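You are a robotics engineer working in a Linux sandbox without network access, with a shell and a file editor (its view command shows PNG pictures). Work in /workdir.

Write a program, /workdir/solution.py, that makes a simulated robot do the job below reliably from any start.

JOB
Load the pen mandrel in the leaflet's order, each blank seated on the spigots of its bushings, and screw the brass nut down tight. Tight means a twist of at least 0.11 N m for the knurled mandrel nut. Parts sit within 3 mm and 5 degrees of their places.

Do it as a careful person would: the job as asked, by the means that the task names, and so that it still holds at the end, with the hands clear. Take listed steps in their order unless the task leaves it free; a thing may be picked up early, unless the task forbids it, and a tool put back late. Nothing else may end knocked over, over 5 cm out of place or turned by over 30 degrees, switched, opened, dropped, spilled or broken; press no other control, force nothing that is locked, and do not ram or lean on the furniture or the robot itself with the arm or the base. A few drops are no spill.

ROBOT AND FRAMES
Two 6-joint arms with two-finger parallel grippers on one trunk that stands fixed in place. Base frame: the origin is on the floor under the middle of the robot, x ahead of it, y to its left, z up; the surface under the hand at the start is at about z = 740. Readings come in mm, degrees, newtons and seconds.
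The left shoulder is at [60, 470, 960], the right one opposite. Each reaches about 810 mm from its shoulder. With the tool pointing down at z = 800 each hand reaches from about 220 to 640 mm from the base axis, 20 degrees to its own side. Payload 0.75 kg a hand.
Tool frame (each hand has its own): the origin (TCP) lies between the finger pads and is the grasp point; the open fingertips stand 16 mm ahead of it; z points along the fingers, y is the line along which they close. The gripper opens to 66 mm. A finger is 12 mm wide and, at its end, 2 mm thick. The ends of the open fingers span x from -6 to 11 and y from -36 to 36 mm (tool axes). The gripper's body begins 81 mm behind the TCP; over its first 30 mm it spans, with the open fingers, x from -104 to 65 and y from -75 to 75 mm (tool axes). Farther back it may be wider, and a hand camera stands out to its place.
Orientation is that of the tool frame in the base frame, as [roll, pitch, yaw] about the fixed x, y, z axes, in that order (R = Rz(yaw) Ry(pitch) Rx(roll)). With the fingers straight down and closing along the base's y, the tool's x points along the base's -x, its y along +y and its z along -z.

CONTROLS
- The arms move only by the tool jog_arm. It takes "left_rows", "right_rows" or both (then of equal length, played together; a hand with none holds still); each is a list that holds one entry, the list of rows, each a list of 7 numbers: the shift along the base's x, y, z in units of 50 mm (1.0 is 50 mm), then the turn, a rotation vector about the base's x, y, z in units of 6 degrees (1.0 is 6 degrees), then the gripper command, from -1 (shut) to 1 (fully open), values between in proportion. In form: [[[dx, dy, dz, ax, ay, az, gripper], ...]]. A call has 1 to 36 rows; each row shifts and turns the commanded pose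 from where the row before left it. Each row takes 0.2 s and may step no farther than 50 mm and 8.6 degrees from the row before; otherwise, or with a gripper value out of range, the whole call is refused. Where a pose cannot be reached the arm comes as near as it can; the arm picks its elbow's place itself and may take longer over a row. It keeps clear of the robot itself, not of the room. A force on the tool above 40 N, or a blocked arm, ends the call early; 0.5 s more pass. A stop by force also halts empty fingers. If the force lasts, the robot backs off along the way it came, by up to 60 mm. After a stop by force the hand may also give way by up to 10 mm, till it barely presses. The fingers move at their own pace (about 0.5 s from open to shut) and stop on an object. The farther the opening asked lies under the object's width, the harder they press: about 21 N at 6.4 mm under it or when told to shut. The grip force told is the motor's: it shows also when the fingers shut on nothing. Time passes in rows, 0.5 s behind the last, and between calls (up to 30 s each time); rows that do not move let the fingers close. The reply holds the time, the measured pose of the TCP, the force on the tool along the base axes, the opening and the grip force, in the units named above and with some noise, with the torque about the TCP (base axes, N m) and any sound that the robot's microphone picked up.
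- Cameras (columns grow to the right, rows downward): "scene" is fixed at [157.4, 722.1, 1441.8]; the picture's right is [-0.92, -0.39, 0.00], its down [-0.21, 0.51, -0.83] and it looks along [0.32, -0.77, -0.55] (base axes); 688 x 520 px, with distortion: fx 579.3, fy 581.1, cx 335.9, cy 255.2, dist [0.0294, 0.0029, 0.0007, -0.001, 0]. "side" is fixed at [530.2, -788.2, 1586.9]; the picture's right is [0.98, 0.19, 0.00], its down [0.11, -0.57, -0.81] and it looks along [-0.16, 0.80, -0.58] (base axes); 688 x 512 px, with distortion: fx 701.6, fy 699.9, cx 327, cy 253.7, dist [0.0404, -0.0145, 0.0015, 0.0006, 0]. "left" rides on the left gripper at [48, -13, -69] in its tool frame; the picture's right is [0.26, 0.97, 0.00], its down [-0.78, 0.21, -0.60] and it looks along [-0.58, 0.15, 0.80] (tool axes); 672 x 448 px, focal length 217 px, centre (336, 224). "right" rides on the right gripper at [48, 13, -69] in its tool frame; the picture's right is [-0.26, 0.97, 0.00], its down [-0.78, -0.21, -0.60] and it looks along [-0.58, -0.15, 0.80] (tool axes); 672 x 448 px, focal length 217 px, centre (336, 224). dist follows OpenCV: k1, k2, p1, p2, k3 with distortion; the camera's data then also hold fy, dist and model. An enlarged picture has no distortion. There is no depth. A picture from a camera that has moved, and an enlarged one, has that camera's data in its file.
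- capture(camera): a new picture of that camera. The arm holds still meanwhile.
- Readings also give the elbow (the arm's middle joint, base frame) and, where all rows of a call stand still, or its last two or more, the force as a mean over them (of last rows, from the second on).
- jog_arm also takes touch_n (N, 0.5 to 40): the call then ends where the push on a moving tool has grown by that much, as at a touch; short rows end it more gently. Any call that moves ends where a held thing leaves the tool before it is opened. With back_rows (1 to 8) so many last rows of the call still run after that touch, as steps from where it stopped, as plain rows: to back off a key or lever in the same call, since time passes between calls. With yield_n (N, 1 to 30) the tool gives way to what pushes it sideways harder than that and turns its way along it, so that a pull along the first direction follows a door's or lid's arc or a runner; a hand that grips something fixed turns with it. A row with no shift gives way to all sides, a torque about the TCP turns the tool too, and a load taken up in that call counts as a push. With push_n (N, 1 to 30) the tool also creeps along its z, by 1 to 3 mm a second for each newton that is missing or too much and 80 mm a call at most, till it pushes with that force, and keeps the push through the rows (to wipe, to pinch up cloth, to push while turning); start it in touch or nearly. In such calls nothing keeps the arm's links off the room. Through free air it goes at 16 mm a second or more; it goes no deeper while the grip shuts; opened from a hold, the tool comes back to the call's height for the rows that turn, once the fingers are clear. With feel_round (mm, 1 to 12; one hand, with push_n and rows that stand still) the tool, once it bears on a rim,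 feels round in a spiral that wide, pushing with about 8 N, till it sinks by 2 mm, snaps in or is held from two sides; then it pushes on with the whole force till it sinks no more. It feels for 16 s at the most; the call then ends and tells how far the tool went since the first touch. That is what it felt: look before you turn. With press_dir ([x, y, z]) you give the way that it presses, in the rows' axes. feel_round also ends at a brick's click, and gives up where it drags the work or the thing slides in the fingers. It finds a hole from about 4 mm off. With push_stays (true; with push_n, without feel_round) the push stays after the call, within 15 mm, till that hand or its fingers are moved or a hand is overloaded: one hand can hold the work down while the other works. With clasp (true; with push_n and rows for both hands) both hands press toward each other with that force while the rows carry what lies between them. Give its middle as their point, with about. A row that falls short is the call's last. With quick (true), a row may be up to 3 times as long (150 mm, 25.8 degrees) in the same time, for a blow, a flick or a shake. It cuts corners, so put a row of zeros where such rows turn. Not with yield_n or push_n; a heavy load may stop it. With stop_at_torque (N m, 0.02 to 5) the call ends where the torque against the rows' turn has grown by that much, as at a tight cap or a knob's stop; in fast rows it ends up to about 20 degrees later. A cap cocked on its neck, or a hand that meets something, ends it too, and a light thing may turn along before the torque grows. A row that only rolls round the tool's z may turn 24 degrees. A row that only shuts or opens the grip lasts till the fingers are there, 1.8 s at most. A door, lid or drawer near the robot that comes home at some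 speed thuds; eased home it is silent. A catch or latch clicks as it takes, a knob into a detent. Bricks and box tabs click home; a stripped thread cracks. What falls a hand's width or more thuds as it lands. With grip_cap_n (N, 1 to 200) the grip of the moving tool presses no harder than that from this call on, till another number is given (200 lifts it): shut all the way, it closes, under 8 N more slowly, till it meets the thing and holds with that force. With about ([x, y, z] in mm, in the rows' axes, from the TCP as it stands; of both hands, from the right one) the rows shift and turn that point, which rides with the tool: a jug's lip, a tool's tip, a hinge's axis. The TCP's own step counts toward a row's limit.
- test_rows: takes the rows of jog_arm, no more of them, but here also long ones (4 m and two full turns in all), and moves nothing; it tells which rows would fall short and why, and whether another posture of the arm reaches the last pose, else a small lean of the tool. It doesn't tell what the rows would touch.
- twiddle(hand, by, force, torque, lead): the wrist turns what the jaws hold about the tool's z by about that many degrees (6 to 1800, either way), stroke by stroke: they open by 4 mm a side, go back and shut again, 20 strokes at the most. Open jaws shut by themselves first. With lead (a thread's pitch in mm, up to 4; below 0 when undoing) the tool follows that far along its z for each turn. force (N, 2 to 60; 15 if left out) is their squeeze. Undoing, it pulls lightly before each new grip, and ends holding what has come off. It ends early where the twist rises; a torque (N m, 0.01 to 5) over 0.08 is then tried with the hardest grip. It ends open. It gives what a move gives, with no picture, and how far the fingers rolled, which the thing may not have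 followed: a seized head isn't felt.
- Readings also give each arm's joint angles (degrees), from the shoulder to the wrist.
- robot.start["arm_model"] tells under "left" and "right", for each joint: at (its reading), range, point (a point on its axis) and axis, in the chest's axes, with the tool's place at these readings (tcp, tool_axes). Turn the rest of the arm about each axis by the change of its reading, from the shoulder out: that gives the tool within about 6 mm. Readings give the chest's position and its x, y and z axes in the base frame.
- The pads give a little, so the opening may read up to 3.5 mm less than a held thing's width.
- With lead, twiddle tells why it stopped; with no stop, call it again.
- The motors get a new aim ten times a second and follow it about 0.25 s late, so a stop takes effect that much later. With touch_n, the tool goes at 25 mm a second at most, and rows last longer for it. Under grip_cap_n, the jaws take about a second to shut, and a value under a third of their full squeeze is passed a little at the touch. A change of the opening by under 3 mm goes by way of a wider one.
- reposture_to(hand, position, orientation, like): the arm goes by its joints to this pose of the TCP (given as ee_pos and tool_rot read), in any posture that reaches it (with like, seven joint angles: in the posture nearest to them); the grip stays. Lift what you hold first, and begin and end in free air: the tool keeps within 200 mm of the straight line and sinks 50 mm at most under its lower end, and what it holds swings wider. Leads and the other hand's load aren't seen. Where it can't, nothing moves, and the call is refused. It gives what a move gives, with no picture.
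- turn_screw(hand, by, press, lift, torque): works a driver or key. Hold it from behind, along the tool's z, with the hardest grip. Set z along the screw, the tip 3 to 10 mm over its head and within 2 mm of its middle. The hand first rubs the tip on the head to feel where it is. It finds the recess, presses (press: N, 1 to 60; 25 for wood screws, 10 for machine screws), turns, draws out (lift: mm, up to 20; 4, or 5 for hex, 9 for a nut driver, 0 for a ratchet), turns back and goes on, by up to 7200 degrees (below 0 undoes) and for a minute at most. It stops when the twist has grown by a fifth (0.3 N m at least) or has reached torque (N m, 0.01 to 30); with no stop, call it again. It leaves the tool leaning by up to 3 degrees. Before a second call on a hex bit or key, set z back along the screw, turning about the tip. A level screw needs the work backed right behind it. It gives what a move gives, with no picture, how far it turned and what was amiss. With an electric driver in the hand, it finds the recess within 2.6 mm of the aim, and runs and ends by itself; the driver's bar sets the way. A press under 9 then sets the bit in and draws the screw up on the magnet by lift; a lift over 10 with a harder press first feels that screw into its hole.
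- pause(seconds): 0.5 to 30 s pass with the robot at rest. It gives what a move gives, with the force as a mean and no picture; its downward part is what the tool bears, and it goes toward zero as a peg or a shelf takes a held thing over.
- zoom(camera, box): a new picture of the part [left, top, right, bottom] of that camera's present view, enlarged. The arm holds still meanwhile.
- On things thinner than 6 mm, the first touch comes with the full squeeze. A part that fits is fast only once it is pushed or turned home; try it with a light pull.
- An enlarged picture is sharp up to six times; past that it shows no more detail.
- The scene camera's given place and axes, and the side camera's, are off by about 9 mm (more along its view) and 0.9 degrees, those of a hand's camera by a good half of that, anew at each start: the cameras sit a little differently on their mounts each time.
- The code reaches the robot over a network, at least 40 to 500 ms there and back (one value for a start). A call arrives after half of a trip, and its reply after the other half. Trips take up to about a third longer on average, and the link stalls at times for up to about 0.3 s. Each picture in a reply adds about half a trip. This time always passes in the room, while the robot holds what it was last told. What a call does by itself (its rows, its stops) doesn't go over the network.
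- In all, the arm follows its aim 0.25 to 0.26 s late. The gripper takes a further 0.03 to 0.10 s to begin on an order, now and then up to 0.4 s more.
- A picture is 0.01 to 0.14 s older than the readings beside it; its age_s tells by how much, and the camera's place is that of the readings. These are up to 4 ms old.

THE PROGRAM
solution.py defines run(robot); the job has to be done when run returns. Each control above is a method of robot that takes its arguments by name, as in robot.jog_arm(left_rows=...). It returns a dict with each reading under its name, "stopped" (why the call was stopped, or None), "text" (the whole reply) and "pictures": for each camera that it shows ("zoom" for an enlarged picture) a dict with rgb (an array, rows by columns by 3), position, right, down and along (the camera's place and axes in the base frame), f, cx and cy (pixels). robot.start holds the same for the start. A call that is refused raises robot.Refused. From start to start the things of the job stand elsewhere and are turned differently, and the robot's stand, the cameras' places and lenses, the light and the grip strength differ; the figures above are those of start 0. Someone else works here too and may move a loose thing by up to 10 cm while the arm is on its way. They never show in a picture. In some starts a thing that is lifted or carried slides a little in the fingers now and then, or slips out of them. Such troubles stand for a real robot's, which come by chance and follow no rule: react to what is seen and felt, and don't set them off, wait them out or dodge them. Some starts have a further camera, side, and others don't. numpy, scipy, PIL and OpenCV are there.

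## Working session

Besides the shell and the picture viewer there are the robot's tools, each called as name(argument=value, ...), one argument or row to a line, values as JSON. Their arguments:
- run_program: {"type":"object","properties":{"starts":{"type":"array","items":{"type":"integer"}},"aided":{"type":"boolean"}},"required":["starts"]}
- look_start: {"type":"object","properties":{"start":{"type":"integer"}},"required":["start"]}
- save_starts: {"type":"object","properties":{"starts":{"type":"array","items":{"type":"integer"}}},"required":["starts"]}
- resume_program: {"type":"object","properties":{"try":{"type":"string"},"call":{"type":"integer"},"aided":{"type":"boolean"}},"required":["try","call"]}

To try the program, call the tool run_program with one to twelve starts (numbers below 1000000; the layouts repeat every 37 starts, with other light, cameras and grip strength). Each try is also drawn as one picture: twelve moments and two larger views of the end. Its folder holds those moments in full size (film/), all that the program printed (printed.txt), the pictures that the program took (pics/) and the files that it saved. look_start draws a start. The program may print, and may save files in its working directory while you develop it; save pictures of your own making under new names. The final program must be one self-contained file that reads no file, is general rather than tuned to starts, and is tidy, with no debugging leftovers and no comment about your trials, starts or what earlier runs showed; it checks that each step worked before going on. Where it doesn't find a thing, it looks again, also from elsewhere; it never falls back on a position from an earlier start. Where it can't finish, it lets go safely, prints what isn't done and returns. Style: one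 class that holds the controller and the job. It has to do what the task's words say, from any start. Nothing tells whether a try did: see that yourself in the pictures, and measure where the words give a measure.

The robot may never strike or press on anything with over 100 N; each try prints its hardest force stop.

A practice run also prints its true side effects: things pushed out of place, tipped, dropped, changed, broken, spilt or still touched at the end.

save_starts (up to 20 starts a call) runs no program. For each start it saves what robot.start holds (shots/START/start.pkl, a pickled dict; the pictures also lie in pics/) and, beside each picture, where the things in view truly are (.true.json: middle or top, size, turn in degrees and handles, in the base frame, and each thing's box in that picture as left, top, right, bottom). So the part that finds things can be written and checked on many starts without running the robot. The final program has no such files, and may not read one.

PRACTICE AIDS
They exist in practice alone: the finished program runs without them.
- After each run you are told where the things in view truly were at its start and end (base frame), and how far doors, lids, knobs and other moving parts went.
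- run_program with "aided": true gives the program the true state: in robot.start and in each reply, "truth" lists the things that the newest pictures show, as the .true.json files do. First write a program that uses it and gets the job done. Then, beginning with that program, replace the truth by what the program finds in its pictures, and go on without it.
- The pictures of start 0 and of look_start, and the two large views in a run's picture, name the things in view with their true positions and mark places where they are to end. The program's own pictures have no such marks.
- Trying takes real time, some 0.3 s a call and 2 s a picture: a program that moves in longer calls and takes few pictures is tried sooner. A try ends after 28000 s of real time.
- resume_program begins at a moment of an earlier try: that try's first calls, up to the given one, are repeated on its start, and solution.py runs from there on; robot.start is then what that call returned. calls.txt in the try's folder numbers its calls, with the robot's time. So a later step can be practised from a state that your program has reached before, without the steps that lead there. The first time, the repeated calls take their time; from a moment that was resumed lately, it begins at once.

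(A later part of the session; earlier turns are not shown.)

View /workdir/runs/044_start293/film.png

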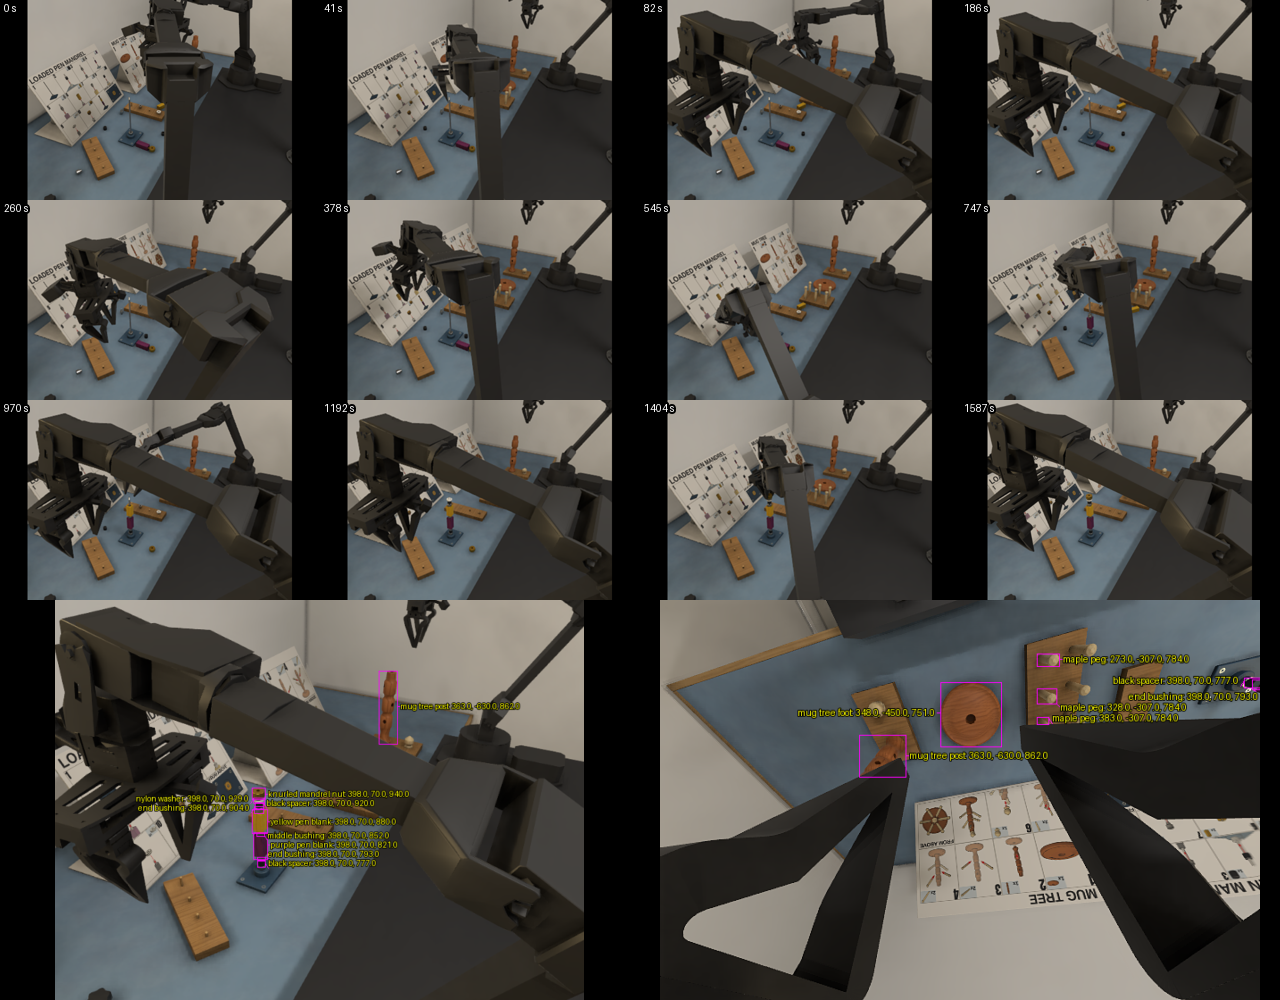

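run_program(
  starts=[303,308,309,311,316,318,319,320,325,328,331,332],
  aided=false,
)

```text
start 303: the program ran to its end; ended at 1384 s after 1011 calls; force stops 0; side effects: none; picture: runs/045_start303/film.png
truly, at the start (base frame, mm): black spacer middle [302.0, 197.0, 747.0], turned -21.0 degrees; end bushing middle [521.0, 113.0, 749.0], turned -50.0 degrees; purple pen blank middle [399.0, 84.0, 766.0], turned -137.0 degrees; middle bushing middle [375.0, 231.0, 752.0], turned -15.0 degrees; yellow pen blank middle [551.0, -159.0, 762.0], turned 140.0 degrees; end bushing middle [348.0, -123.0, 767.0], turned -114.0 degrees; black spacer middle [398.0, 16.0, 747.0], turned 124.0 degrees; nylon washer middle [261.0, -83.0, 768.0], turned -114.0 degrees; knurled mandrel nut middle [460.0, 99.0, 748.0], turned 50.0 degrees; right peg board middle [326.0, -113.0, 760.0], turned -114.0 degrees; maple peg middle [323.0, -303.0, 784.0], turned -90.0 degrees; maple peg middle [378.0, -303.0, 784.0], turned -90.0 degrees; maple peg middle [433.0, -303.0, 784.0], turned -90.0 degrees; left peg board middle [433.0, 170.0, 760.0], turned -90.0 degrees; maple peg middle [323.0, -357.0, 784.0], turned -90.0 degrees; maple peg middle [378.0, -357.0, 784.0], turned -90.0 degrees
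truly, at the end (base frame, mm): black spacer middle [448.0, 20.0, 920.0], turned -101.0 degrees; end bushing middle [448.0, 20.0, 793.0], turned -27.0 degrees; purple pen blank middle [447.0, 20.0, 821.0], turned -89.0 degrees; middle bushing middle [448.0, 20.0, 852.0], turned 63.0 degrees; yellow pen blank middle [448.0, 20.0, 880.0], turned -92.0 degrees; end bushing middle [448.0, 20.0, 904.0], turned -35.0 degrees; black spacer middle [448.0, 20.0, 777.0], turned 33.0 degrees; nylon washer middle [448.0, 20.0, 929.0], turned -44.0 degrees; knurled mandrel nut middle [448.0, 20.0, 940.0], turned 72.0 degrees; maple peg middle [323.0, -357.0, 784.0], turned -90.0 degrees; maple peg middle [378.0, -357.0, 784.0], turned -90.0 degrees; maple peg middle [323.0, -303.0, 784.0], turned -90.0 degrees; mug tree post middle [413.0, -680.0, 862.0], turned -90.0 degrees; maple peg middle [378.0, -303.0, 784.0], turned -90.0 degrees; maple peg middle [433.0, -357.0, 784.0], turned -90.0 degrees; amber pressure plate middle [313.0, 440.0, 745.0], turned -90.0 degrees
The mandrel is loaded and the nut is tight.

start 308: the program ran to its end; ended at 1333 s after 940 calls; force stops 1, the hardest at 40 N; side effects: none; picture: runs/045_start308/film.png
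truly, at the start (base frame, mm): black spacer middle [237.0, 337.0, 747.0], turned 49.0 degrees; end bushing middle [440.0, 340.0, 749.0], turned 84.0 degrees; purple pen blank middle [420.0, 39.0, 766.0], turned -43.0 degrees; middle bushing middle [344.0, 54.0, 752.0], turned -23.0 degrees; yellow pen blank middle [328.0, 208.0, 762.0], turned 137.0 degrees; end bushing middle [407.0, -30.0, 767.0], turned -90.0 degrees; black spacer middle [346.0, -78.0, 747.0], turned -5.0 degrees; nylon washer middle [311.0, -30.0, 768.0], turned -90.0 degrees; knurled mandrel nut middle [403.0, -112.0, 748.0], turned -109.0 degrees; maple peg middle [273.0, -203.0, 784.0], turned -90.0 degrees; maple peg middle [328.0, -203.0, 784.0], turned -90.0 degrees; left peg board middle [383.0, 270.0, 760.0], turned -90.0 degrees; maple peg middle [383.0, -203.0, 784.0], turned -90.0 degrees; right peg board middle [383.0, -30.0, 760.0], turned -90.0 degrees; maple peg middle [273.0, -257.0, 784.0], turned -90.0 degrees; maple peg middle [328.0, -257.0, 784.0], turned -90.0 degrees
truly, at the end (base frame, mm): black spacer middle [398.0, 120.0, 777.0], turned -142.0 degrees; end bushing middle [398.0, 120.0, 793.0], turned 69.0 degrees; purple pen blank middle [398.0, 120.0, 821.0], turned -90.0 degrees; middle bushing middle [398.0, 120.0, 852.0], turned -64.0 degrees; yellow pen blank middle [398.0, 120.0, 880.0], turned 1.0 degrees; end bushing middle [398.0, 120.0, 904.0], turned -88.0 degrees; black spacer middle [398.0, 120.0, 920.0], turned 41.0 degrees; nylon washer middle [398.0, 120.0, 929.0], turned -137.0 degrees; knurled mandrel nut middle [398.0, 120.0, 940.0], turned -179.0 degrees; mug tree post middle [363.0, -580.0, 862.0], turned -90.0 degrees; mug tree foot middle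 [348.0, -400.0, 751.0], turned -90.0 degrees; maple peg middle [273.0, -257.0, 784.0], turned -90.0 degrees; star knob middle [383.0, 485.0, 753.0], turned -90.0 degrees; maple peg middle [328.0, -257.0, 784.0], turned -90.0 degrees; amber pressure plate middle [263.0, 540.0, 745.0], turned -90.0 degrees; post board middle [328.0, -580.0, 749.0], turned -90.0 degrees
Trouble: the left arm stopped: stopped in row 1 (left hand): the force on the tool passed its limit at 40 N (the readings are from after the stop); the commanded pose is now the measured one.
The mandrel is loaded and the nut is tight.

start 309: the program ran to its end; ended at 1234 s after 862 calls; force stops 0; side effects: none; picture: runs/045_start309/film.png
truly, at the start (base frame, mm): black spacer middle [276.0, 274.0, 747.0], turned -127.0 degrees; end bushing middle [478.0, -4.0, 749.0], turned 43.0 degrees; purple pen blank middle [507.0, 80.0, 766.0], turned 6.0 degrees; middle bushing middle [467.0, 60.0, 752.0], turned -75.0 degrees; yellow pen blank middle [366.0, -190.0, 762.0], turned -165.0 degrees; end bushing middle [467.0, -93.0, 767.0], turned -83.0 degrees; black spacer middle [257.0, -30.0, 747.0], turned 131.0 degrees; nylon washer middle [372.0, -105.0, 768.0], turned -83.0 degrees; knurled mandrel nut middle [461.0, -182.0, 748.0], turned -78.0 degrees; maple peg middle [273.0, -253.0, 784.0], turned -90.0 degrees; maple peg middle [328.0, -253.0, 784.0], turned -90.0 degrees; maple peg middle [383.0, -253.0, 784.0], turned -90.0 degrees; maple peg middle [273.0, -307.0, 784.0], turned -90.0 degrees; maple peg middle [328.0, -307.0, 784.0], turned -90.0 degrees; right peg board middle [443.0, -96.0, 760.0], turned -83.0 degrees; left peg board middle [383.0,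 220.0, 760.0], turned -90.0 degrees
truly, at the end (base frame, mm): black spacer middle [397.0, 70.0, 920.0], turned -88.0 degrees; end bushing middle [398.0, 70.0, 793.0], turned 50.0 degrees; purple pen blank middle [398.0, 70.0, 821.0], turned -89.0 degrees; middle bushing middle [398.0, 70.0, 852.0], turned -87.0 degrees; yellow pen blank middle [398.0, 69.0, 880.0], turned -1.0 degrees; end bushing middle [398.0, 70.0, 904.0], turned -136.0 degrees; black spacer middle [398.0, 70.0, 777.0], turned -119.0 degrees; nylon washer middle [398.0, 70.0, 929.0], turned -43.0 degrees; knurled mandrel nut middle [398.0, 70.0, 940.0], turned -158.0 degrees; mug tree post middle [363.0, -630.0, 862.0], turned -90.0 degrees; maple peg middle [273.0, -307.0, 784.0], turned -90.0 degrees; maple peg middle [328.0, -307.0, 784.0], turned -90.0 degrees; mug tree foot middle [348.0, -450.0, 751.0], turned -90.0 degrees; maple peg middle [383.0, -307.0, 784.0], turned -90.0 degrees; amber pressure plate middle [263.0, 490.0, 745.0], turned -90.0 degrees; maple peg middle [273.0, -253.0, 784.0], turned -90.0 degrees
The mandrel is loaded and the nut is tight.

start 311: the program ran to its end; ended at 1217 s after 909 calls; force stops 0; side effects: none; picture: runs/045_start311/film.png
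truly, at the start (base frame, mm): black spacer middle [519.0, 279.0, 747.0], turned 13.0 degrees; end bushing middle [324.0, 315.0, 749.0], turned -53.0 degrees; purple pen blank middle [272.0, 29.0, 766.0], turned -38.0 degrees; middle bushing middle [235.0, 127.0, 752.0], turned -133.0 degrees; yellow pen blank middle [213.0, -95.0, 750.0], turned 81.0 degrees; end bushing middle [364.0, -63.0, 767.0], turned -85.0 degrees; black spacer middle [520.0, -152.0, 747.0], turned -163.0 degrees; nylon washer middle [268.0, -71.0, 768.0], turned -85.0 degrees; knurled mandrel nut middle [484.0, 104.0, 748.0], turned 36.0 degrees; right peg board middle [340.0, -65.0, 760.0], turned -85.0 degrees; maple peg middle [273.0, -253.0, 784.0], turned -90.0 degrees; maple peg middle [328.0, -253.0, 784.0], turned -90.0 degrees; maple peg middle [383.0, -253.0, 784.0], turned -90.0 degrees; maple peg middle [273.0, -307.0, 784.0], turned -90.0 degrees; maple peg middle [328.0, -307.0, 784.0], turned -90.0 degrees; maple peg middle [383.0, -307.0, 784.0], turned -90.0 degrees
truly, at the end (base frame, mm): black spacer middle [398.0, 70.0, 920.0], turned 82.0 degrees; end bushing middle [398.0, 70.0, 793.0], turned -42.0 degrees; purple pen blank middle [398.0, 70.0, 821.0], turned 93.0 degrees; middle bushing middle [398.0, 70.0, 852.0], turned -60.0 degrees; yellow pen blank middle [398.0, 70.0, 880.0], turned 5.0 degrees; end bushing middle [398.0, 70.0, 904.0], turned -71.0 degrees; black spacer middle [398.0, 70.0, 777.0], turned -44.0 degrees; nylon washer middle [398.0, 70.0, 929.0], turned -76.0 degrees; knurled mandrel nut middle [398.0, 70.0, 940.0], turned 52.0 degrees; mug tree post middle [363.0, -630.0, 862.0], turned -90.0 degrees; maple peg middle [273.0, -307.0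, 784.0], turned -90.0 degrees; maple peg middle [328.0, -307.0, 784.0], turned -90.0 degrees; mug tree foot middle [348.0, -450.0, 751.0], turned -90.0 degrees; maple peg middle [383.0, -307.0, 784.0], turned -90.0 degrees; amber pressure plate middle [263.0, 490.0, 745.0], turned -90.0 degrees; star knob middle [383.0, 435.0, 753.0], turned -90.0 degrees
The mandrel is loaded and the nut is tight.

start 316: the program ran to its end; ended at 1436 s after 971 calls; force stops 0; side effects: none; picture: runs/045_start316/film.png
truly, at the start (base frame, mm): black spacer middle [508.0, 207.0, 747.0], turned -7.0 degrees; end bushing middle [306.0, 166.0, 749.0], turned 103.0 degrees; purple pen blank middle [319.0, 210.0, 766.0], turned -109.0 degrees; middle bushing middle [528.0, 341.0, 752.0], turned -11.0 degrees; yellow pen blank middle [530.0, -55.0, 762.0], turned 130.0 degrees; end bushing middle [450.0, 9.0, 767.0], turned -103.0 degrees; black spacer middle [508.0, 12.0, 765.0], turned -128.0 degrees; nylon washer middle [356.0, 30.0, 768.0], turned -103.0 degrees; knurled mandrel nut middle [433.0, -130.0, 748.0], turned 41.0 degrees; maple peg middle [323.0, -203.0, 784.0], turned -90.0 degrees; maple peg middle [378.0, -203.0, 784.0], turned -90.0 degrees; maple peg middle [323.0, -257.0, 784.0], turned -90.0 degrees; maple peg middle [433.0, -203.0, 784.0], turned -90.0 degrees; maple peg middle [378.0, -257.0, 784.0], turned -90.0 degrees; right peg board middle [426.0, 14.0, 760.0], turned -103.0 degrees; maple peg middle [433.0, -257.0, 784.0], turned -90.0 degrees
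truly, at the end (base frame, mm): black spacer middle [448.0, 120.0, 777.0], turned 93.0 degrees; end bushing middle [448.0, 120.0, 793.0], turned -29.0 degrees; purple pen blank middle [448.0, 120.0, 821.0], turned 1.0 degrees; middle bushing middle [448.0, 120.0, 852.0], turned -114.0 degrees; yellow pen blank middle [448.0, 120.0, 880.0], turned 0.0 degrees; end bushing middle [448.0, 120.0, 904.0], turned -82.0 degrees; black spacer middle [448.0, 120.0, 920.0], turned -108.0 degrees; nylon washer middle [448.0, 120.0, 929.0], turned -31.0 degrees; knurled mandrel nut middle [448.0, 120.0, 940.0], turned 156.0 degrees; mug tree post middle [413.0, -580.0, 862.0], turned -90.0 degrees; maple peg middle [323.0, -257.0, 784.0], turned -90.0 degrees; amber pressure plate middle [313.0, 540.0, 745.0], turned -90.0 degrees; mug tree foot middle [398.0, -400.0, 751.0], turned -90.0 degrees; post board middle [378.0, -580.0, 749.0], turned -90.0 degrees; maple peg middle [378.0, -257.0, 784.0], turned -90.0 degrees; star knob middle [433.0, 485.0, 753.0], turned -90.0 degrees
The mandrel is loaded and the nut is tight.

start 318: the program ran to its end; ended at 1123 s after 825 calls; force stops 0; side effects: none; picture: runs/045_start318/film.png
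truly, at the start (base frame, mm): black spacer middle [448.0, 65.0, 747.0], turned 78.0 degrees; end bushing middle [299.0, 82.0, 749.0], turned -26.0 degrees; purple pen blank middle [483.0, 102.0, 766.0], turned -84.0 degrees; middle bushing middle [454.0, 318.0, 752.0], turned -17.0 degrees; yellow pen blank middle [336.0, 121.0, 762.0], turned -61.0 degrees; end bushing middle [396.0, -116.0, 767.0], turned -103.0 degrees; black spacer middle [276.0, 158.0, 747.0], turned -42.0 degrees; nylon washer middle [302.0, -94.0, 768.0], turned -103.0 degrees; knurled mandrel nut middle [307.0, -6.0, 748.0], turned -94.0 degrees; right peg board middle [372.0, -111.0, 760.0], turned -103.0 degrees; maple peg middle [273.0, -253.0, 784.0], turned -90.0 degrees; maple peg middle [328.0, -253.0, 784.0], turned -90.0 degrees; maple peg middle [383.0, -253.0, 784.0], turned -90.0 degrees; maple peg middle [273.0, -307.0, 784.0], turned -90.0 degrees; maple peg middle [328.0, -307.0, 784.0], turned -90.0 degrees; maple peg middle [383.0, -307.0, 784.0], turned -90.0 degrees
truly, at the end (base frame, mm): black spacer middle [398.0, 70.0, 920.0], turned 122.0 degrees; end bushing middle [398.0, 70.0, 793.0], turned -61.0 degrees; purple pen blank middle [398.0, 70.0, 821.0], turned -92.0 degrees; middle bushing middle [398.0, 70.0, 852.0], turned -115.0 degrees; yellow pen blank middle [398.0, 70.0, 880.0], turned 179.0 degrees; end bushing middle [398.0, 70.0, 904.0], turned -34.0 degrees; black spacer middle [398.0, 70.0, 777.0], turned -37.0 degrees; nylon washer middle [398.0, 70.0, 929.0], turned -55.0 degrees; knurled mandrel nut middle [398.0, 70.0, 940.0], turned 178.0 degrees; mug tree post middle [363.0, -630.0, 862.0], turned -90.0 degrees; maple peg middle [273.0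, -307.0, 784.0], turned -90.0 degrees; maple peg middle [328.0, -307.0, 784.0], turned -90.0 degrees; mug tree foot middle [348.0, -450.0, 751.0], turned -90.0 degrees; maple peg middle [383.0, -307.0, 784.0], turned -90.0 degrees; amber pressure plate middle [263.0, 490.0, 745.0], turned -90.0 degrees; maple peg middle [273.0, -253.0, 784.0], turned -90.0 degrees
The mandrel is loaded and the nut is tight.

start 319: the program ran to its end; ended at 1390 s after 898 calls; force stops 0; side effects: none; picture: runs/045_start319/film.png
truly, at the start (base frame, mm): black spacer middle [242.0, 114.0, 747.0], turned 146.0 degrees; end bushing middle [490.0, 68.0, 749.0], turned 37.0 degrees; purple pen blank middle [313.0, 204.0, 766.0], turned -25.0 degrees; middle bushing middle [370.0, 193.0, 752.0], turned -13.0 degrees; yellow pen blank middle [304.0, 17.0, 750.0], turned 174.0 degrees; end bushing middle [364.0, -43.0, 767.0], turned -85.0 degrees; black spacer middle [356.0, -166.0, 747.0], turned -99.0 degrees; nylon washer middle [268.0, -52.0, 768.0], turned -85.0 degrees; knurled mandrel nut middle [255.0, 151.0, 748.0], turned -22.0 degrees; maple peg middle [273.0, -203.0, 784.0], turned -90.0 degrees; maple peg middle [328.0, -203.0, 784.0], turned -90.0 degrees; right peg board middle [340.0, -45.0, 760.0], turned -85.0 degrees; maple peg middle [383.0, -203.0, 784.0], turned -90.0 degrees; maple peg middle [273.0, -257.0, 784.0], turned -90.0 degrees; maple peg middle [328.0, -257.0, 784.0], turned -90.0 degrees; maple peg middle [383.0, -257.0, 784.0], turned -90.0 degrees
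truly, at the end (base frame, mm): black spacer middle [398.0, 120.0, 777.0], turned -134.0 degrees; end bushing middle [398.0, 120.0, 793.0], turned 140.0 degrees; purple pen blank middle [398.0, 120.0, 821.0], turned 3.0 degrees; middle bushing middle [398.0, 120.0, 852.0], turned 74.0 degrees; yellow pen blank middle [398.0, 120.0, 880.0], turned -2.0 degrees; end bushing middle [398.0, 120.0, 904.0], turned -70.0 degrees; black spacer middle [398.0, 120.0, 920.0], turned 48.0 degrees; nylon washer middle [398.0, 120.0, 929.0], turned -1.0 degrees; knurled mandrel nut middle [398.0, 120.0, 940.0], turned -122.0 degrees; mug tree post middle [363.0, -580.0, 862.0], turned -90.0 degrees; mug tree foot middle [348.0, -400.0, 751.0], turned -90.0 degrees; maple peg middle [273.0, -257.0, 784.0], turned -90.0 degrees; star knob middle [383.0, 485.0, 753.0], turned -90.0 degrees; maple peg middle [328.0, -257.0, 784.0], turned -90.0 degrees; post board middle [328.0, -580.0, 749.0], turned -90.0 degrees; amber pressure plate middle [263.0, 540.0, 745.0], turned -90.0 degrees
Trouble: the left arm stopped: stopped in row 1 (left hand): the held thing left the tool; the commanded pose is now the measured one.
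The mandrel is loaded and the nut is tight.

start 320: the program ran to its end; ended at 1112 s after 856 calls; force stops 0; side effects: none; picture: runs/045_start320/film.png
truly, at the start (base frame, mm): black spacer middle [439.0, 68.0, 747.0], turned -165.0 degrees; end bushing middle [330.0, 184.0, 749.0], turned -3.0 degrees; purple pen blank middle [475.0, 96.0, 766.0], turned 165.0 degrees; middle bushing middle [491.0, 349.0, 752.0], turned 76.0 degrees; yellow pen blank middle [349.0, -108.0, 762.0], turned -88.0 degrees; end bushing middle [416.0, -30.0, 767.0], turned -97.0 degrees; black spacer middle [233.0, 204.0, 747.0], turned -89.0 degrees; nylon washer middle [320.0, -18.0, 768.0], turned -97.0 degrees; knurled mandrel nut middle [321.0, 59.0, 748.0], turned -70.0 degrees; maple peg middle [273.0, -203.0, 784.0], turned -90.0 degrees; maple peg middle [328.0, -203.0, 784.0], turned -90.0 degrees; maple peg middle [383.0, -203.0, 784.0], turned -90.0 degrees; right peg board middle [392.0, -27.0, 760.0], turned -97.0 degrees; maple peg middle [273.0, -257.0, 784.0], turned -90.0 degrees; maple peg middle [328.0, -257.0, 784.0], turned -90.0 degrees; maple peg middle [383.0, -257.0, 784.0], turned -90.0 degrees
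truly, at the end (base frame, mm): black spacer middle [398.0, 120.0, 920.0], turned -9.0 degrees; end bushing middle [398.0, 120.0, 793.0], turned -117.0 degrees; purple pen blank middle [398.0, 120.0, 821.0], turned -89.0 degrees; middle bushing middle [398.0, 120.0, 852.0], turned -18.0 degrees; yellow pen blank middle [398.0, 120.0, 880.0], turned 0.0 degrees; end bushing middle [398.0, 120.0, 904.0], turned -67.0 degrees; black spacer middle [398.0, 120.0, 777.0], turned 26.0 degrees; nylon washer middle [398.0, 120.0, 929.0], turned -45.0 degrees; knurled mandrel nut middle [398.0, 120.0, 940.0], turned -167.0 degrees; mug tree post middle [363.0, -580.0, 862.0], turned -90.0 degrees; mug tree foot middle [348.0, -400.0, 751.0], turned -90.0 degrees; maple peg middle [273.0, -257.0, 784.0], turned -90.0 degrees; maple peg middle [328.0, -257.0, 784.0], turned -90.0 degrees; post board middle [328.0, -580.0, 749.0], turned -90.0 degrees; amber pressure plate middle [263.0, 540.0, 745.0], turned -90.0 degrees; star knob middle [383.0, 485.0, 753.0], turned -90.0 degrees
The mandrel is loaded and the nut is tight.

start 325: the program ran to its end; ended at 1161 s after 816 calls; force stops 0; side effects: none; picture: runs/045_start325/film.png
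truly, at the start (base frame, mm): black spacer middle [391.0, 270.0, 747.0], turned -45.0 degrees; end bushing middle [457.0, 137.0, 749.0], turned -56.0 degrees; purple pen blank middle [328.0, 46.0, 766.0], turned 5.0 degrees; middle bushing middle [450.0, 174.0, 752.0], turned 88.0 degrees; yellow pen blank middle [447.0, -235.0, 762.0], turned 61.0 degrees; end bushing middle [358.0, -40.0, 767.0], turned -94.0 degrees; black spacer middle [503.0, -107.0, 747.0], turned -70.0 degrees; nylon washer middle [262.0, -33.0, 768.0], turned -94.0 degrees; knurled mandrel nut middle [258.0, 96.0, 748.0], turned -136.0 degrees; maple peg middle [273.0, -253.0, 784.0], turned -90.0 degrees; maple peg middle [328.0, -253.0, 784.0], turned -90.0 degrees; right peg board middle [334.0, -38.0, 760.0], turned -94.0 degrees; maple peg middle [383.0, -253.0, 784.0], turned -90.0 degrees; maple peg middle [273.0, -307.0, 784.0], turned -90.0 degrees; maple peg middle [328.0, -307.0, 784.0], turned -90.0 degrees; maple peg middle [383.0, -307.0, 784.0], turned -90.0 degrees
truly, at the end (base frame, mm): black spacer middle [398.0, 70.0, 920.0], turned -5.0 degrees; end bushing middle [398.0, 70.0, 793.0], turned 15.0 degrees; purple pen blank middle [398.0, 70.0, 821.0], turned -93.0 degrees; middle bushing middle [398.0, 70.0, 852.0], turned -74.0 degrees; yellow pen blank middle [398.0, 70.0, 880.0], turned -89.0 degrees; end bushing middle [398.0, 70.0, 904.0], turned -124.0 degrees; black spacer middle [398.0, 70.0, 777.0], turned -68.0 degrees; nylon washer middle [398.0, 70.0, 929.0], turned -124.0 degrees; knurled mandrel nut middle [398.0, 70.0, 940.0], turned -108.0 degrees; mug tree post middle [363.0, -630.0, 862.0], turned -90.0 degrees; maple peg middle [273.0, -307.0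, 784.0], turned -90.0 degrees; maple peg middle [328.0, -307.0, 784.0], turned -90.0 degrees; mug tree foot middle [348.0, -450.0, 751.0], turned -90.0 degrees; maple peg middle [383.0, -307.0, 784.0], turned -90.0 degrees; amber pressure plate middle [263.0, 490.0, 745.0], turned -90.0 degrees; star knob middle [383.0, 435.0, 753.0], turned -90.0 degrees
The mandrel is loaded and the nut is tight.

start 328: the program ran to its end; ended at 1427 s after 968 calls; force stops 0; side effects: none; picture: runs/045_start328/film.png
truly, at the start (base frame, mm): black spacer middle [360.0, 94.0, 747.0], turned 54.0 degrees; end bushing middle [517.0, 74.0, 749.0], turned -67.0 degrees; purple pen blank middle [435.0, 164.0, 774.0], turned -14.0 degrees; middle bushing middle [561.0, 339.0, 752.0], turned 23.0 degrees; yellow pen blank middle [376.0, -160.0, 762.0], turned -88.0 degrees; end bushing middle [401.0, -37.0, 767.0], turned -71.0 degrees; black spacer middle [507.0, 209.0, 747.0], turned -141.0 degrees; nylon washer middle [310.0, -68.0, 768.0], turned -71.0 degrees; knurled mandrel nut middle [269.0, 186.0, 748.0], turned 125.0 degrees; maple peg middle [323.0, -203.0, 784.0], turned -90.0 degrees; right peg board middle [378.0, -45.0, 760.0], turned -71.0 degrees; maple peg middle [378.0, -203.0, 784.0], turned -90.0 degrees; maple peg middle [433.0, -203.0, 784.0], turned -90.0 degrees; maple peg middle [323.0, -257.0, 784.0], turned -90.0 degrees; left peg board middle [450.0, 316.0, 760.0], turned -93.0 degrees; maple peg middle [378.0, -257.0, 784.0], turned -90.0 degrees
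truly, at the end (base frame, mm): black spacer middle [448.0, 120.0, 777.0], turned 44.0 degrees; end bushing middle [448.0, 120.0, 793.0], turned -67.0 degrees; purple pen blank middle [448.0, 120.0, 821.0], turned -3.0 degrees; middle bushing middle [448.0, 120.0, 852.0], turned 117.0 degrees; yellow pen blank middle [448.0, 120.0, 880.0], turned -2.0 degrees; end bushing middle [448.0, 120.0, 904.0], turned -51.0 degrees; black spacer middle [448.0, 120.0, 920.0], turned 178.0 degrees; nylon washer middle [448.0, 120.0, 929.0], turned 11.0 degrees; knurled mandrel nut middle [448.0, 120.0, 940.0], turned 8.0 degrees; mug tree post middle [413.0, -580.0, 862.0], turned -90.0 degrees; maple peg middle [323.0, -257.0, 784.0], turned -90.0 degrees; amber pressure plate middle [313.0, 540.0, 745.0], turned -90.0 degrees; mug tree foot middle [398.0, -400.0, 751.0], turned -90.0 degrees; post board middle [378.0, -580.0, 749.0], turned -90.0 degrees; star knob middle [433.0, 485.0, 753.0], turned -90.0 degrees; maple peg middle [378.0, -257.0, 784.0], turned -90.0 degrees
Trouble: the spacer is no longer where it was seen.
The mandrel is loaded and the nut is tight.

start 331: the program ran to its end; ended at 1341 s after 934 calls; force stops 0; side effects: none; picture: runs/045_start331/film.png
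truly, at the start (base frame, mm): black spacer middle [330.0, 73.0, 747.0], turned -143.0 degrees; end bushing middle [311.0, 159.0, 749.0], turned 18.0 degrees; purple pen blank middle [453.0, 234.0, 766.0], turned 73.0 degrees; middle bushing middle [269.0, 313.0, 752.0], turned 165.0 degrees; yellow pen blank middle [506.0, 207.0, 762.0], turned 149.0 degrees; end bushing middle [449.0, -4.0, 767.0], turned -76.0 degrees; black spacer middle [468.0, -107.0, 747.0], turned 77.0 degrees; nylon washer middle [356.0, -27.0, 768.0], turned -76.0 degrees; knurled mandrel nut middle [225.0, 38.0, 748.0], turned -88.0 degrees; maple peg middle [273.0, -153.0, 784.0], turned -90.0 degrees; maple peg middle [328.0, -153.0, 784.0], turned -90.0 degrees; maple peg middle [383.0, -153.0, 784.0], turned -90.0 degrees; maple peg middle [273.0, -207.0, 784.0], turned -90.0 degrees; maple peg middle [328.0, -207.0, 784.0], turned -90.0 degrees; maple peg middle [383.0, -207.0, 784.0], turned -90.0 degrees; dowel board middle [328.0, -180.0, 749.0], turned -90.0 degrees
truly, at the end (base frame, mm): black spacer middle [398.0, 170.0, 777.0], turned 102.0 degrees; end bushing middle [398.0, 170.0, 793.0], turned -91.0 degrees; purple pen blank middle [398.0, 171.0, 821.0], turned 89.0 degrees; middle bushing middle [398.0, 170.0, 852.0], turned 7.0 degrees; yellow pen blank middle [398.0, 170.0, 880.0], turned 89.0 degrees; end bushing middle [398.0, 170.0, 904.0], turned -69.0 degrees; black spacer middle [398.0, 170.0, 920.0], turned 37.0 degrees; nylon washer middle [398.0, 170.0, 929.0], turned -26.0 degrees; knurled mandrel nut middle [398.0, 170.0, 940.0], turned -14.0 degrees; mug tree post middle [363.0, -530.0, 862.0], turned -90.0 degrees; post board middle [328.0, -530.0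, 749.0], turned -90.0 degrees; star knob middle [383.0, 535.0, 753.0], turned -90.0 degrees; mug tree foot middle [348.0, -350.0, 751.0], turned -90.0 degrees; amber pressure plate middle [263.0, 590.0, 745.0], turned -90.0 degrees; maple peg middle [273.0, -207.0, 784.0], turned -90.0 degrees; left peg board middle [383.0, 320.0, 760.0], turned -90.0 degrees
Trouble: the middle bushing is no longer where it was seen.
The mandrel is loaded and the nut is tight.

start 332: the program ran to its end; ended at 1293 s after 854 calls; force stops 0; side effects: none; picture: runs/045_start332/film.png
truly, at the start (base frame, mm): black spacer middle [428.0, 301.0, 747.0], turned -30.0 degrees; end bushing middle [241.0, 119.0, 749.0], turned -116.0 degrees; purple pen blank middle [503.0, 68.0, 766.0], turned -122.0 degrees; middle bushing middle [428.0, 43.0, 760.0], turned -24.0 degrees; yellow pen blank middle [463.0, -212.0, 762.0], turned -158.0 degrees; end bushing middle [388.0, -85.0, 767.0], turned -91.0 degrees; black spacer middle [334.0, -144.0, 747.0], turned -125.0 degrees; nylon washer middle [292.0, -83.0, 768.0], turned -91.0 degrees; knurled mandrel nut middle [310.0, 70.0, 748.0], turned -132.0 degrees; left peg board middle [383.0, 220.0, 760.0], turned -90.0 degrees; maple peg middle [273.0, -253.0, 784.0], turned -90.0 degrees; maple peg middle [328.0, -253.0, 784.0], turned -90.0 degrees; maple peg middle [383.0, -253.0, 784.0], turned -90.0 degrees; right peg board middle [364.0, -84.0, 760.0], turned -91.0 degrees; maple peg middle [273.0, -307.0, 784.0], turned -90.0 degrees; maple peg middle [328.0, -307.0, 784.0], turned -90.0 degrees
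truly, at the end (base frame, mm): black spacer middle [398.0, 70.0, 777.0], turned 69.0 degrees; end bushing middle [398.0, 70.0, 793.0], turned 142.0 degrees; purple pen blank middle [399.0, 70.0, 821.0], turned -90.0 degrees; middle bushing middle [398.0, 70.0, 852.0], turned -38.0 degrees; yellow pen blank middle [398.0, 70.0, 880.0], turned 0.0 degrees; end bushing middle [398.0, 70.0, 904.0], turned -33.0 degrees; black spacer middle [398.0, 70.0, 920.0], turned -63.0 degrees; nylon washer middle [398.0, 70.0, 929.0], turned -70.0 degrees; knurled mandrel nut middle [398.0, 70.0, 940.0], turned 90.0 degrees; mug tree post middle [363.0, -630.0, 862.0], turned -90.0 degrees; maple peg middle [273.0, -307.0, 784.0], turned -90.0 degrees; maple peg middle [328.0, -307.0, 784.0], turned -90.0 degrees; mug tree foot middle [348.0, -450.0, 751.0], turned -90.0 degrees; maple peg middle [383.0, -307.0, 784.0], turned -90.0 degrees; amber pressure plate middle [263.0, 490.0, 745.0], turned -90.0 degrees; maple peg middle [273.0, -253.0, 784.0], turned -90.0 degrees
Trouble: the left arm stopped: stopped in row 20 (left hand): the held thing left the tool; the commanded pose is now the measured one.
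The mandrel is loaded and the nut is tight.
```

```bash
cd /workdir && cmp solution.py sol.py && cmp solution.py runs/045_start332/solution.py && cmp solution.py runs/044_start280/solution.py && echo same && wc -l solution.py && awk 'length>120' solution.py | wc -l && grep -c '^class ' solution.py; grep -n -i -E "trial|debug|start [0-9]|run [0-9]|TODO" solution.py | head; for d in runs/044_start* runs/045_start*; do n=$(grep -c Trouble $d/printed.txt); [ $n -gt 0 ] && echo "$(basename $d): $(grep Trouble $d/printed.txt | cut -c10-110 | tr '\n' '|')"; done | cut -c1-220; echo; for d in 044_start293 045_start308 045_start319 045_start332; do echo $d; grep -v -E "(jog_arm|zoom|capture)$" runs/$d/calls.txt | cut -c1-150 | head -6; done
```

```text
same
1666 solution.py
0
1
044_start264: the end bushing is no longer where it was seen.|
044_start265: the middle bushing is no longer where it was seen.|
044_start280: the yellow blank is no longer where it was seen.|
044_start293: the right arm stopped: stopped in row 17 (right hand): the held thing left the tool; the commanded po|the yellow blank is no longer where it was seen.|
045_start308: the left arm stopped: stopped in row 1 (left hand): the force on the tool passed its limit at 40 N (t|
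045_start319: the left arm stopped: stopped in row 1 (left hand): the held thing left the tool; the commanded pose |
045_start328: the spacer is no longer where it was seen.|
045_start331: the middle bushing is no longer where it was seen.|
045_start332: the left arm stopped: stopped in row 20 (left hand): the held thing left the tool; the commanded pose|

044_start293
045_start308
045_start319
045_start332
```

View /workdir/runs/045_start308/film.png

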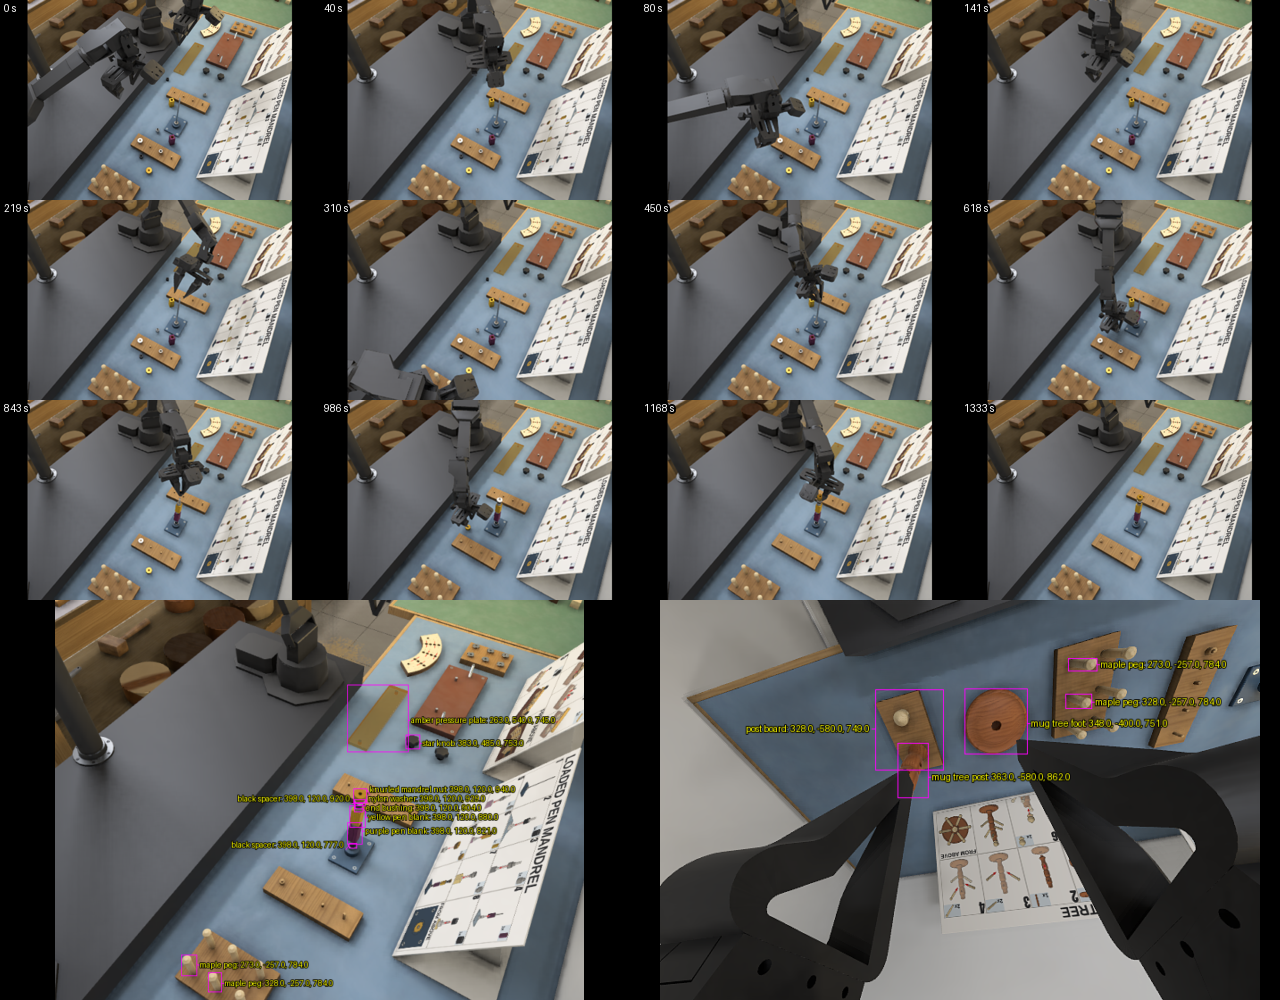

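```bash
cd /workdir && python3 -m py_compile solution.py && md5sum solution.py sol.py && ls && ls -d runs/* 2>/dev/null | tail -30
```

```text
139f05f4dff6739dfc52dbd74dbfef5e  solution.py
139f05f4dff6739dfc52dbd74dbfef5e  sol.py
__pycache__
a.txt
alltruth.txt
b.txt
build.py
dev
m.png
m1.png
m2.png
m_scene0.png
m_scene1.png
m_scene2.png
m_scene3.png
pics
runs
shots
sol.py
solution.py
src
start0
truth_util.py
runs/042_start241
runs/042_start243
runs/042_start247
runs/042_start248
runs/042_start253
runs/043_start243
runs/044_start260
runs/044_start261
runs/044_start264
runs/044_start265
runs/044_start269
runs/044_start270
runs/044_start273
runs/044_start275
runs/044_start276
runs/044_start280
runs/044_start286
runs/044_start293
runs/045_start303
runs/045_start308
runs/045_start309
runs/045_start311
runs/045_start316
runs/045_start318
runs/045_start319
runs/045_start320
runs/045_start325
runs/045_start328
runs/045_start331
runs/045_start332
```

```bash
cd /workdir && for f in $(find . -name printed.txt | grep -E '04[45]' | sort); do echo "== $f"; cat $f | head -20; done; find . -name solution.py | grep -E '04[45]' | xargs md5sum
```

```text
== ./runs/044_start260/printed.txt
The mandrel is loaded and the nut is tight.
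== ./runs/044_start261/printed.txt
The mandrel is loaded and the nut is tight.
== ./runs/044_start264/printed.txt
Trouble: the end bushing is no longer where it was seen.
The mandrel is loaded and the nut is tight.
== ./runs/044_start265/printed.txt
Trouble: the middle bushing is no longer where it was seen.
The mandrel is loaded and the nut is tight.
== ./runs/044_start269/printed.txt
The mandrel is loaded and the nut is tight.
== ./runs/044_start270/printed.txt
The mandrel is loaded and the nut is tight.
== ./runs/044_start273/printed.txt
The mandrel is loaded and the nut is tight.
== ./runs/044_start275/printed.txt
The mandrel is loaded and the nut is tight.
== ./runs/044_start276/printed.txt
The mandrel is loaded and the nut is tight.
== ./runs/044_start280/printed.txt
Trouble: the yellow blank is no longer where it was seen.
The mandrel is loaded and the nut is tight.
== ./runs/044_start286/printed.txt
The mandrel is loaded and the nut is tight.
== ./runs/044_start293/printed.txt
Trouble: the right arm stopped: stopped in row 17 (right hand): the held thing left the tool; the commanded pose is now the measured one.
Trouble: the yellow blank is no longer where it was seen.
The mandrel is loaded and the nut is tight.
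== ./runs/045_start303/printed.txt
The mandrel is loaded and the nut is tight.
== ./runs/045_start308/printed.txt
Trouble: the left arm stopped: stopped in row 1 (left hand): the force on the tool passed its limit at 40 N (the readings are from after the stop); the commanded pose is now the measured one.
The mandrel is loaded and the nut is tight.
== ./runs/045_start309/printed.txt
The mandrel is loaded and the nut is tight.
== ./runs/045_start311/printed.txt
The mandrel is loaded and the nut is tight.
== ./runs/045_start316/printed.txt
The mandrel is loaded and the nut is tight.
== ./runs/045_start318/printed.txt
The mandrel is loaded and the nut is tight.
== ./runs/045_start319/printed.txt
Trouble: the left arm stopped: stopped in row 1 (left hand): the held thing left the tool; the commanded pose is now the measured one.
The mandrel is loaded and the nut is tight.
== ./runs/045_start320/printed.txt
The mandrel is loaded and the nut is tight.
== ./runs/045_start325/printed.txt
The mandrel is loaded and the nut is tight.
== ./runs/045_start328/printed.txt
Trouble: the spacer is no longer where it was seen.
The mandrel is loaded and the nut is tight.
== ./runs/045_start331/printed.txt
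Trouble: the middle bushing is no longer where it was seen.
The mandrel is loaded and the nut is tight.
== ./runs/045_start332/printed.txt
Trouble: the left arm stopped: stopped in row 20 (left hand): the held thing left the tool; the commanded pose is now the measured one.
The mandrel is loaded and the nut is tight.
139f05f4dff6739dfc52dbd74dbfef5e  ./runs/045_start325/solution.py
139f05f4dff6739dfc52dbd74dbfef5e  ./runs/044_start276/solution.py
139f05f4dff6739dfc52dbd74dbfef5e  ./runs/044_start273/solution.py
139f05f4dff6739dfc52dbd74dbfef5e  ./runs/045_start311/solution.py
139f05f4dff6739dfc52dbd74dbfef5e  ./runs/044_start265/solution.py
139f05f4dff6739dfc52dbd74dbfef5e  ./runs/044_start286/solution.py
139f05f4dff6739dfc52dbd74dbfef5e  ./runs/044_start280/solution.py
139f05f4dff6739dfc52dbd74dbfef5e  ./runs/045_start331/solution.py
139f05f4dff6739dfc52dbd74dbfef5e  ./runs/045_start332/solution.py
139f05f4dff6739dfc52dbd74dbfef5e  ./runs/045_start319/solution.py
139f05f4dff6739dfc52dbd74dbfef5e  ./runs/044_start275/solution.py
139f05f4dff6739dfc52dbd74dbfef5e  ./runs/045_start328/solution.py
139f05f4dff6739dfc52dbd74dbfef5e  ./runs/044_start261/solution.py
139f05f4dff6739dfc52dbd74dbfef5e  ./runs/045_start320/solution.py
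139f05f4dff6739dfc52dbd74dbfef5e  ./runs/044_start269/solution.py
139f05f4dff6739dfc52dbd74dbfef5e  ./runs/045_start318/solution.py
139f05f4dff6739dfc52dbd74dbfef5e  ./runs/045_start303/solution.py
139f05f4dff6739dfc52dbd74dbfef5e  ./runs/045_start309/solution.py
139f05f4dff6739dfc52dbd74dbfef5e  ./runs/044_start270/solution.py
139f05f4dff6739dfc52dbd74dbfef5e  ./runs/045_start308/solution.py
139f05f4dff6739dfc52dbd74dbfef5e  ./runs/045_start316/solution.py
139f05f4dff6739dfc52dbd74dbfef5e  ./runs/044_start264/solution.py
139f05f4dff6739dfc52dbd74dbfef5e  ./runs/044_start260/solution.py
139f05f4dff6739dfc52dbd74dbfef5e  ./runs/044_start293/solution.py
```

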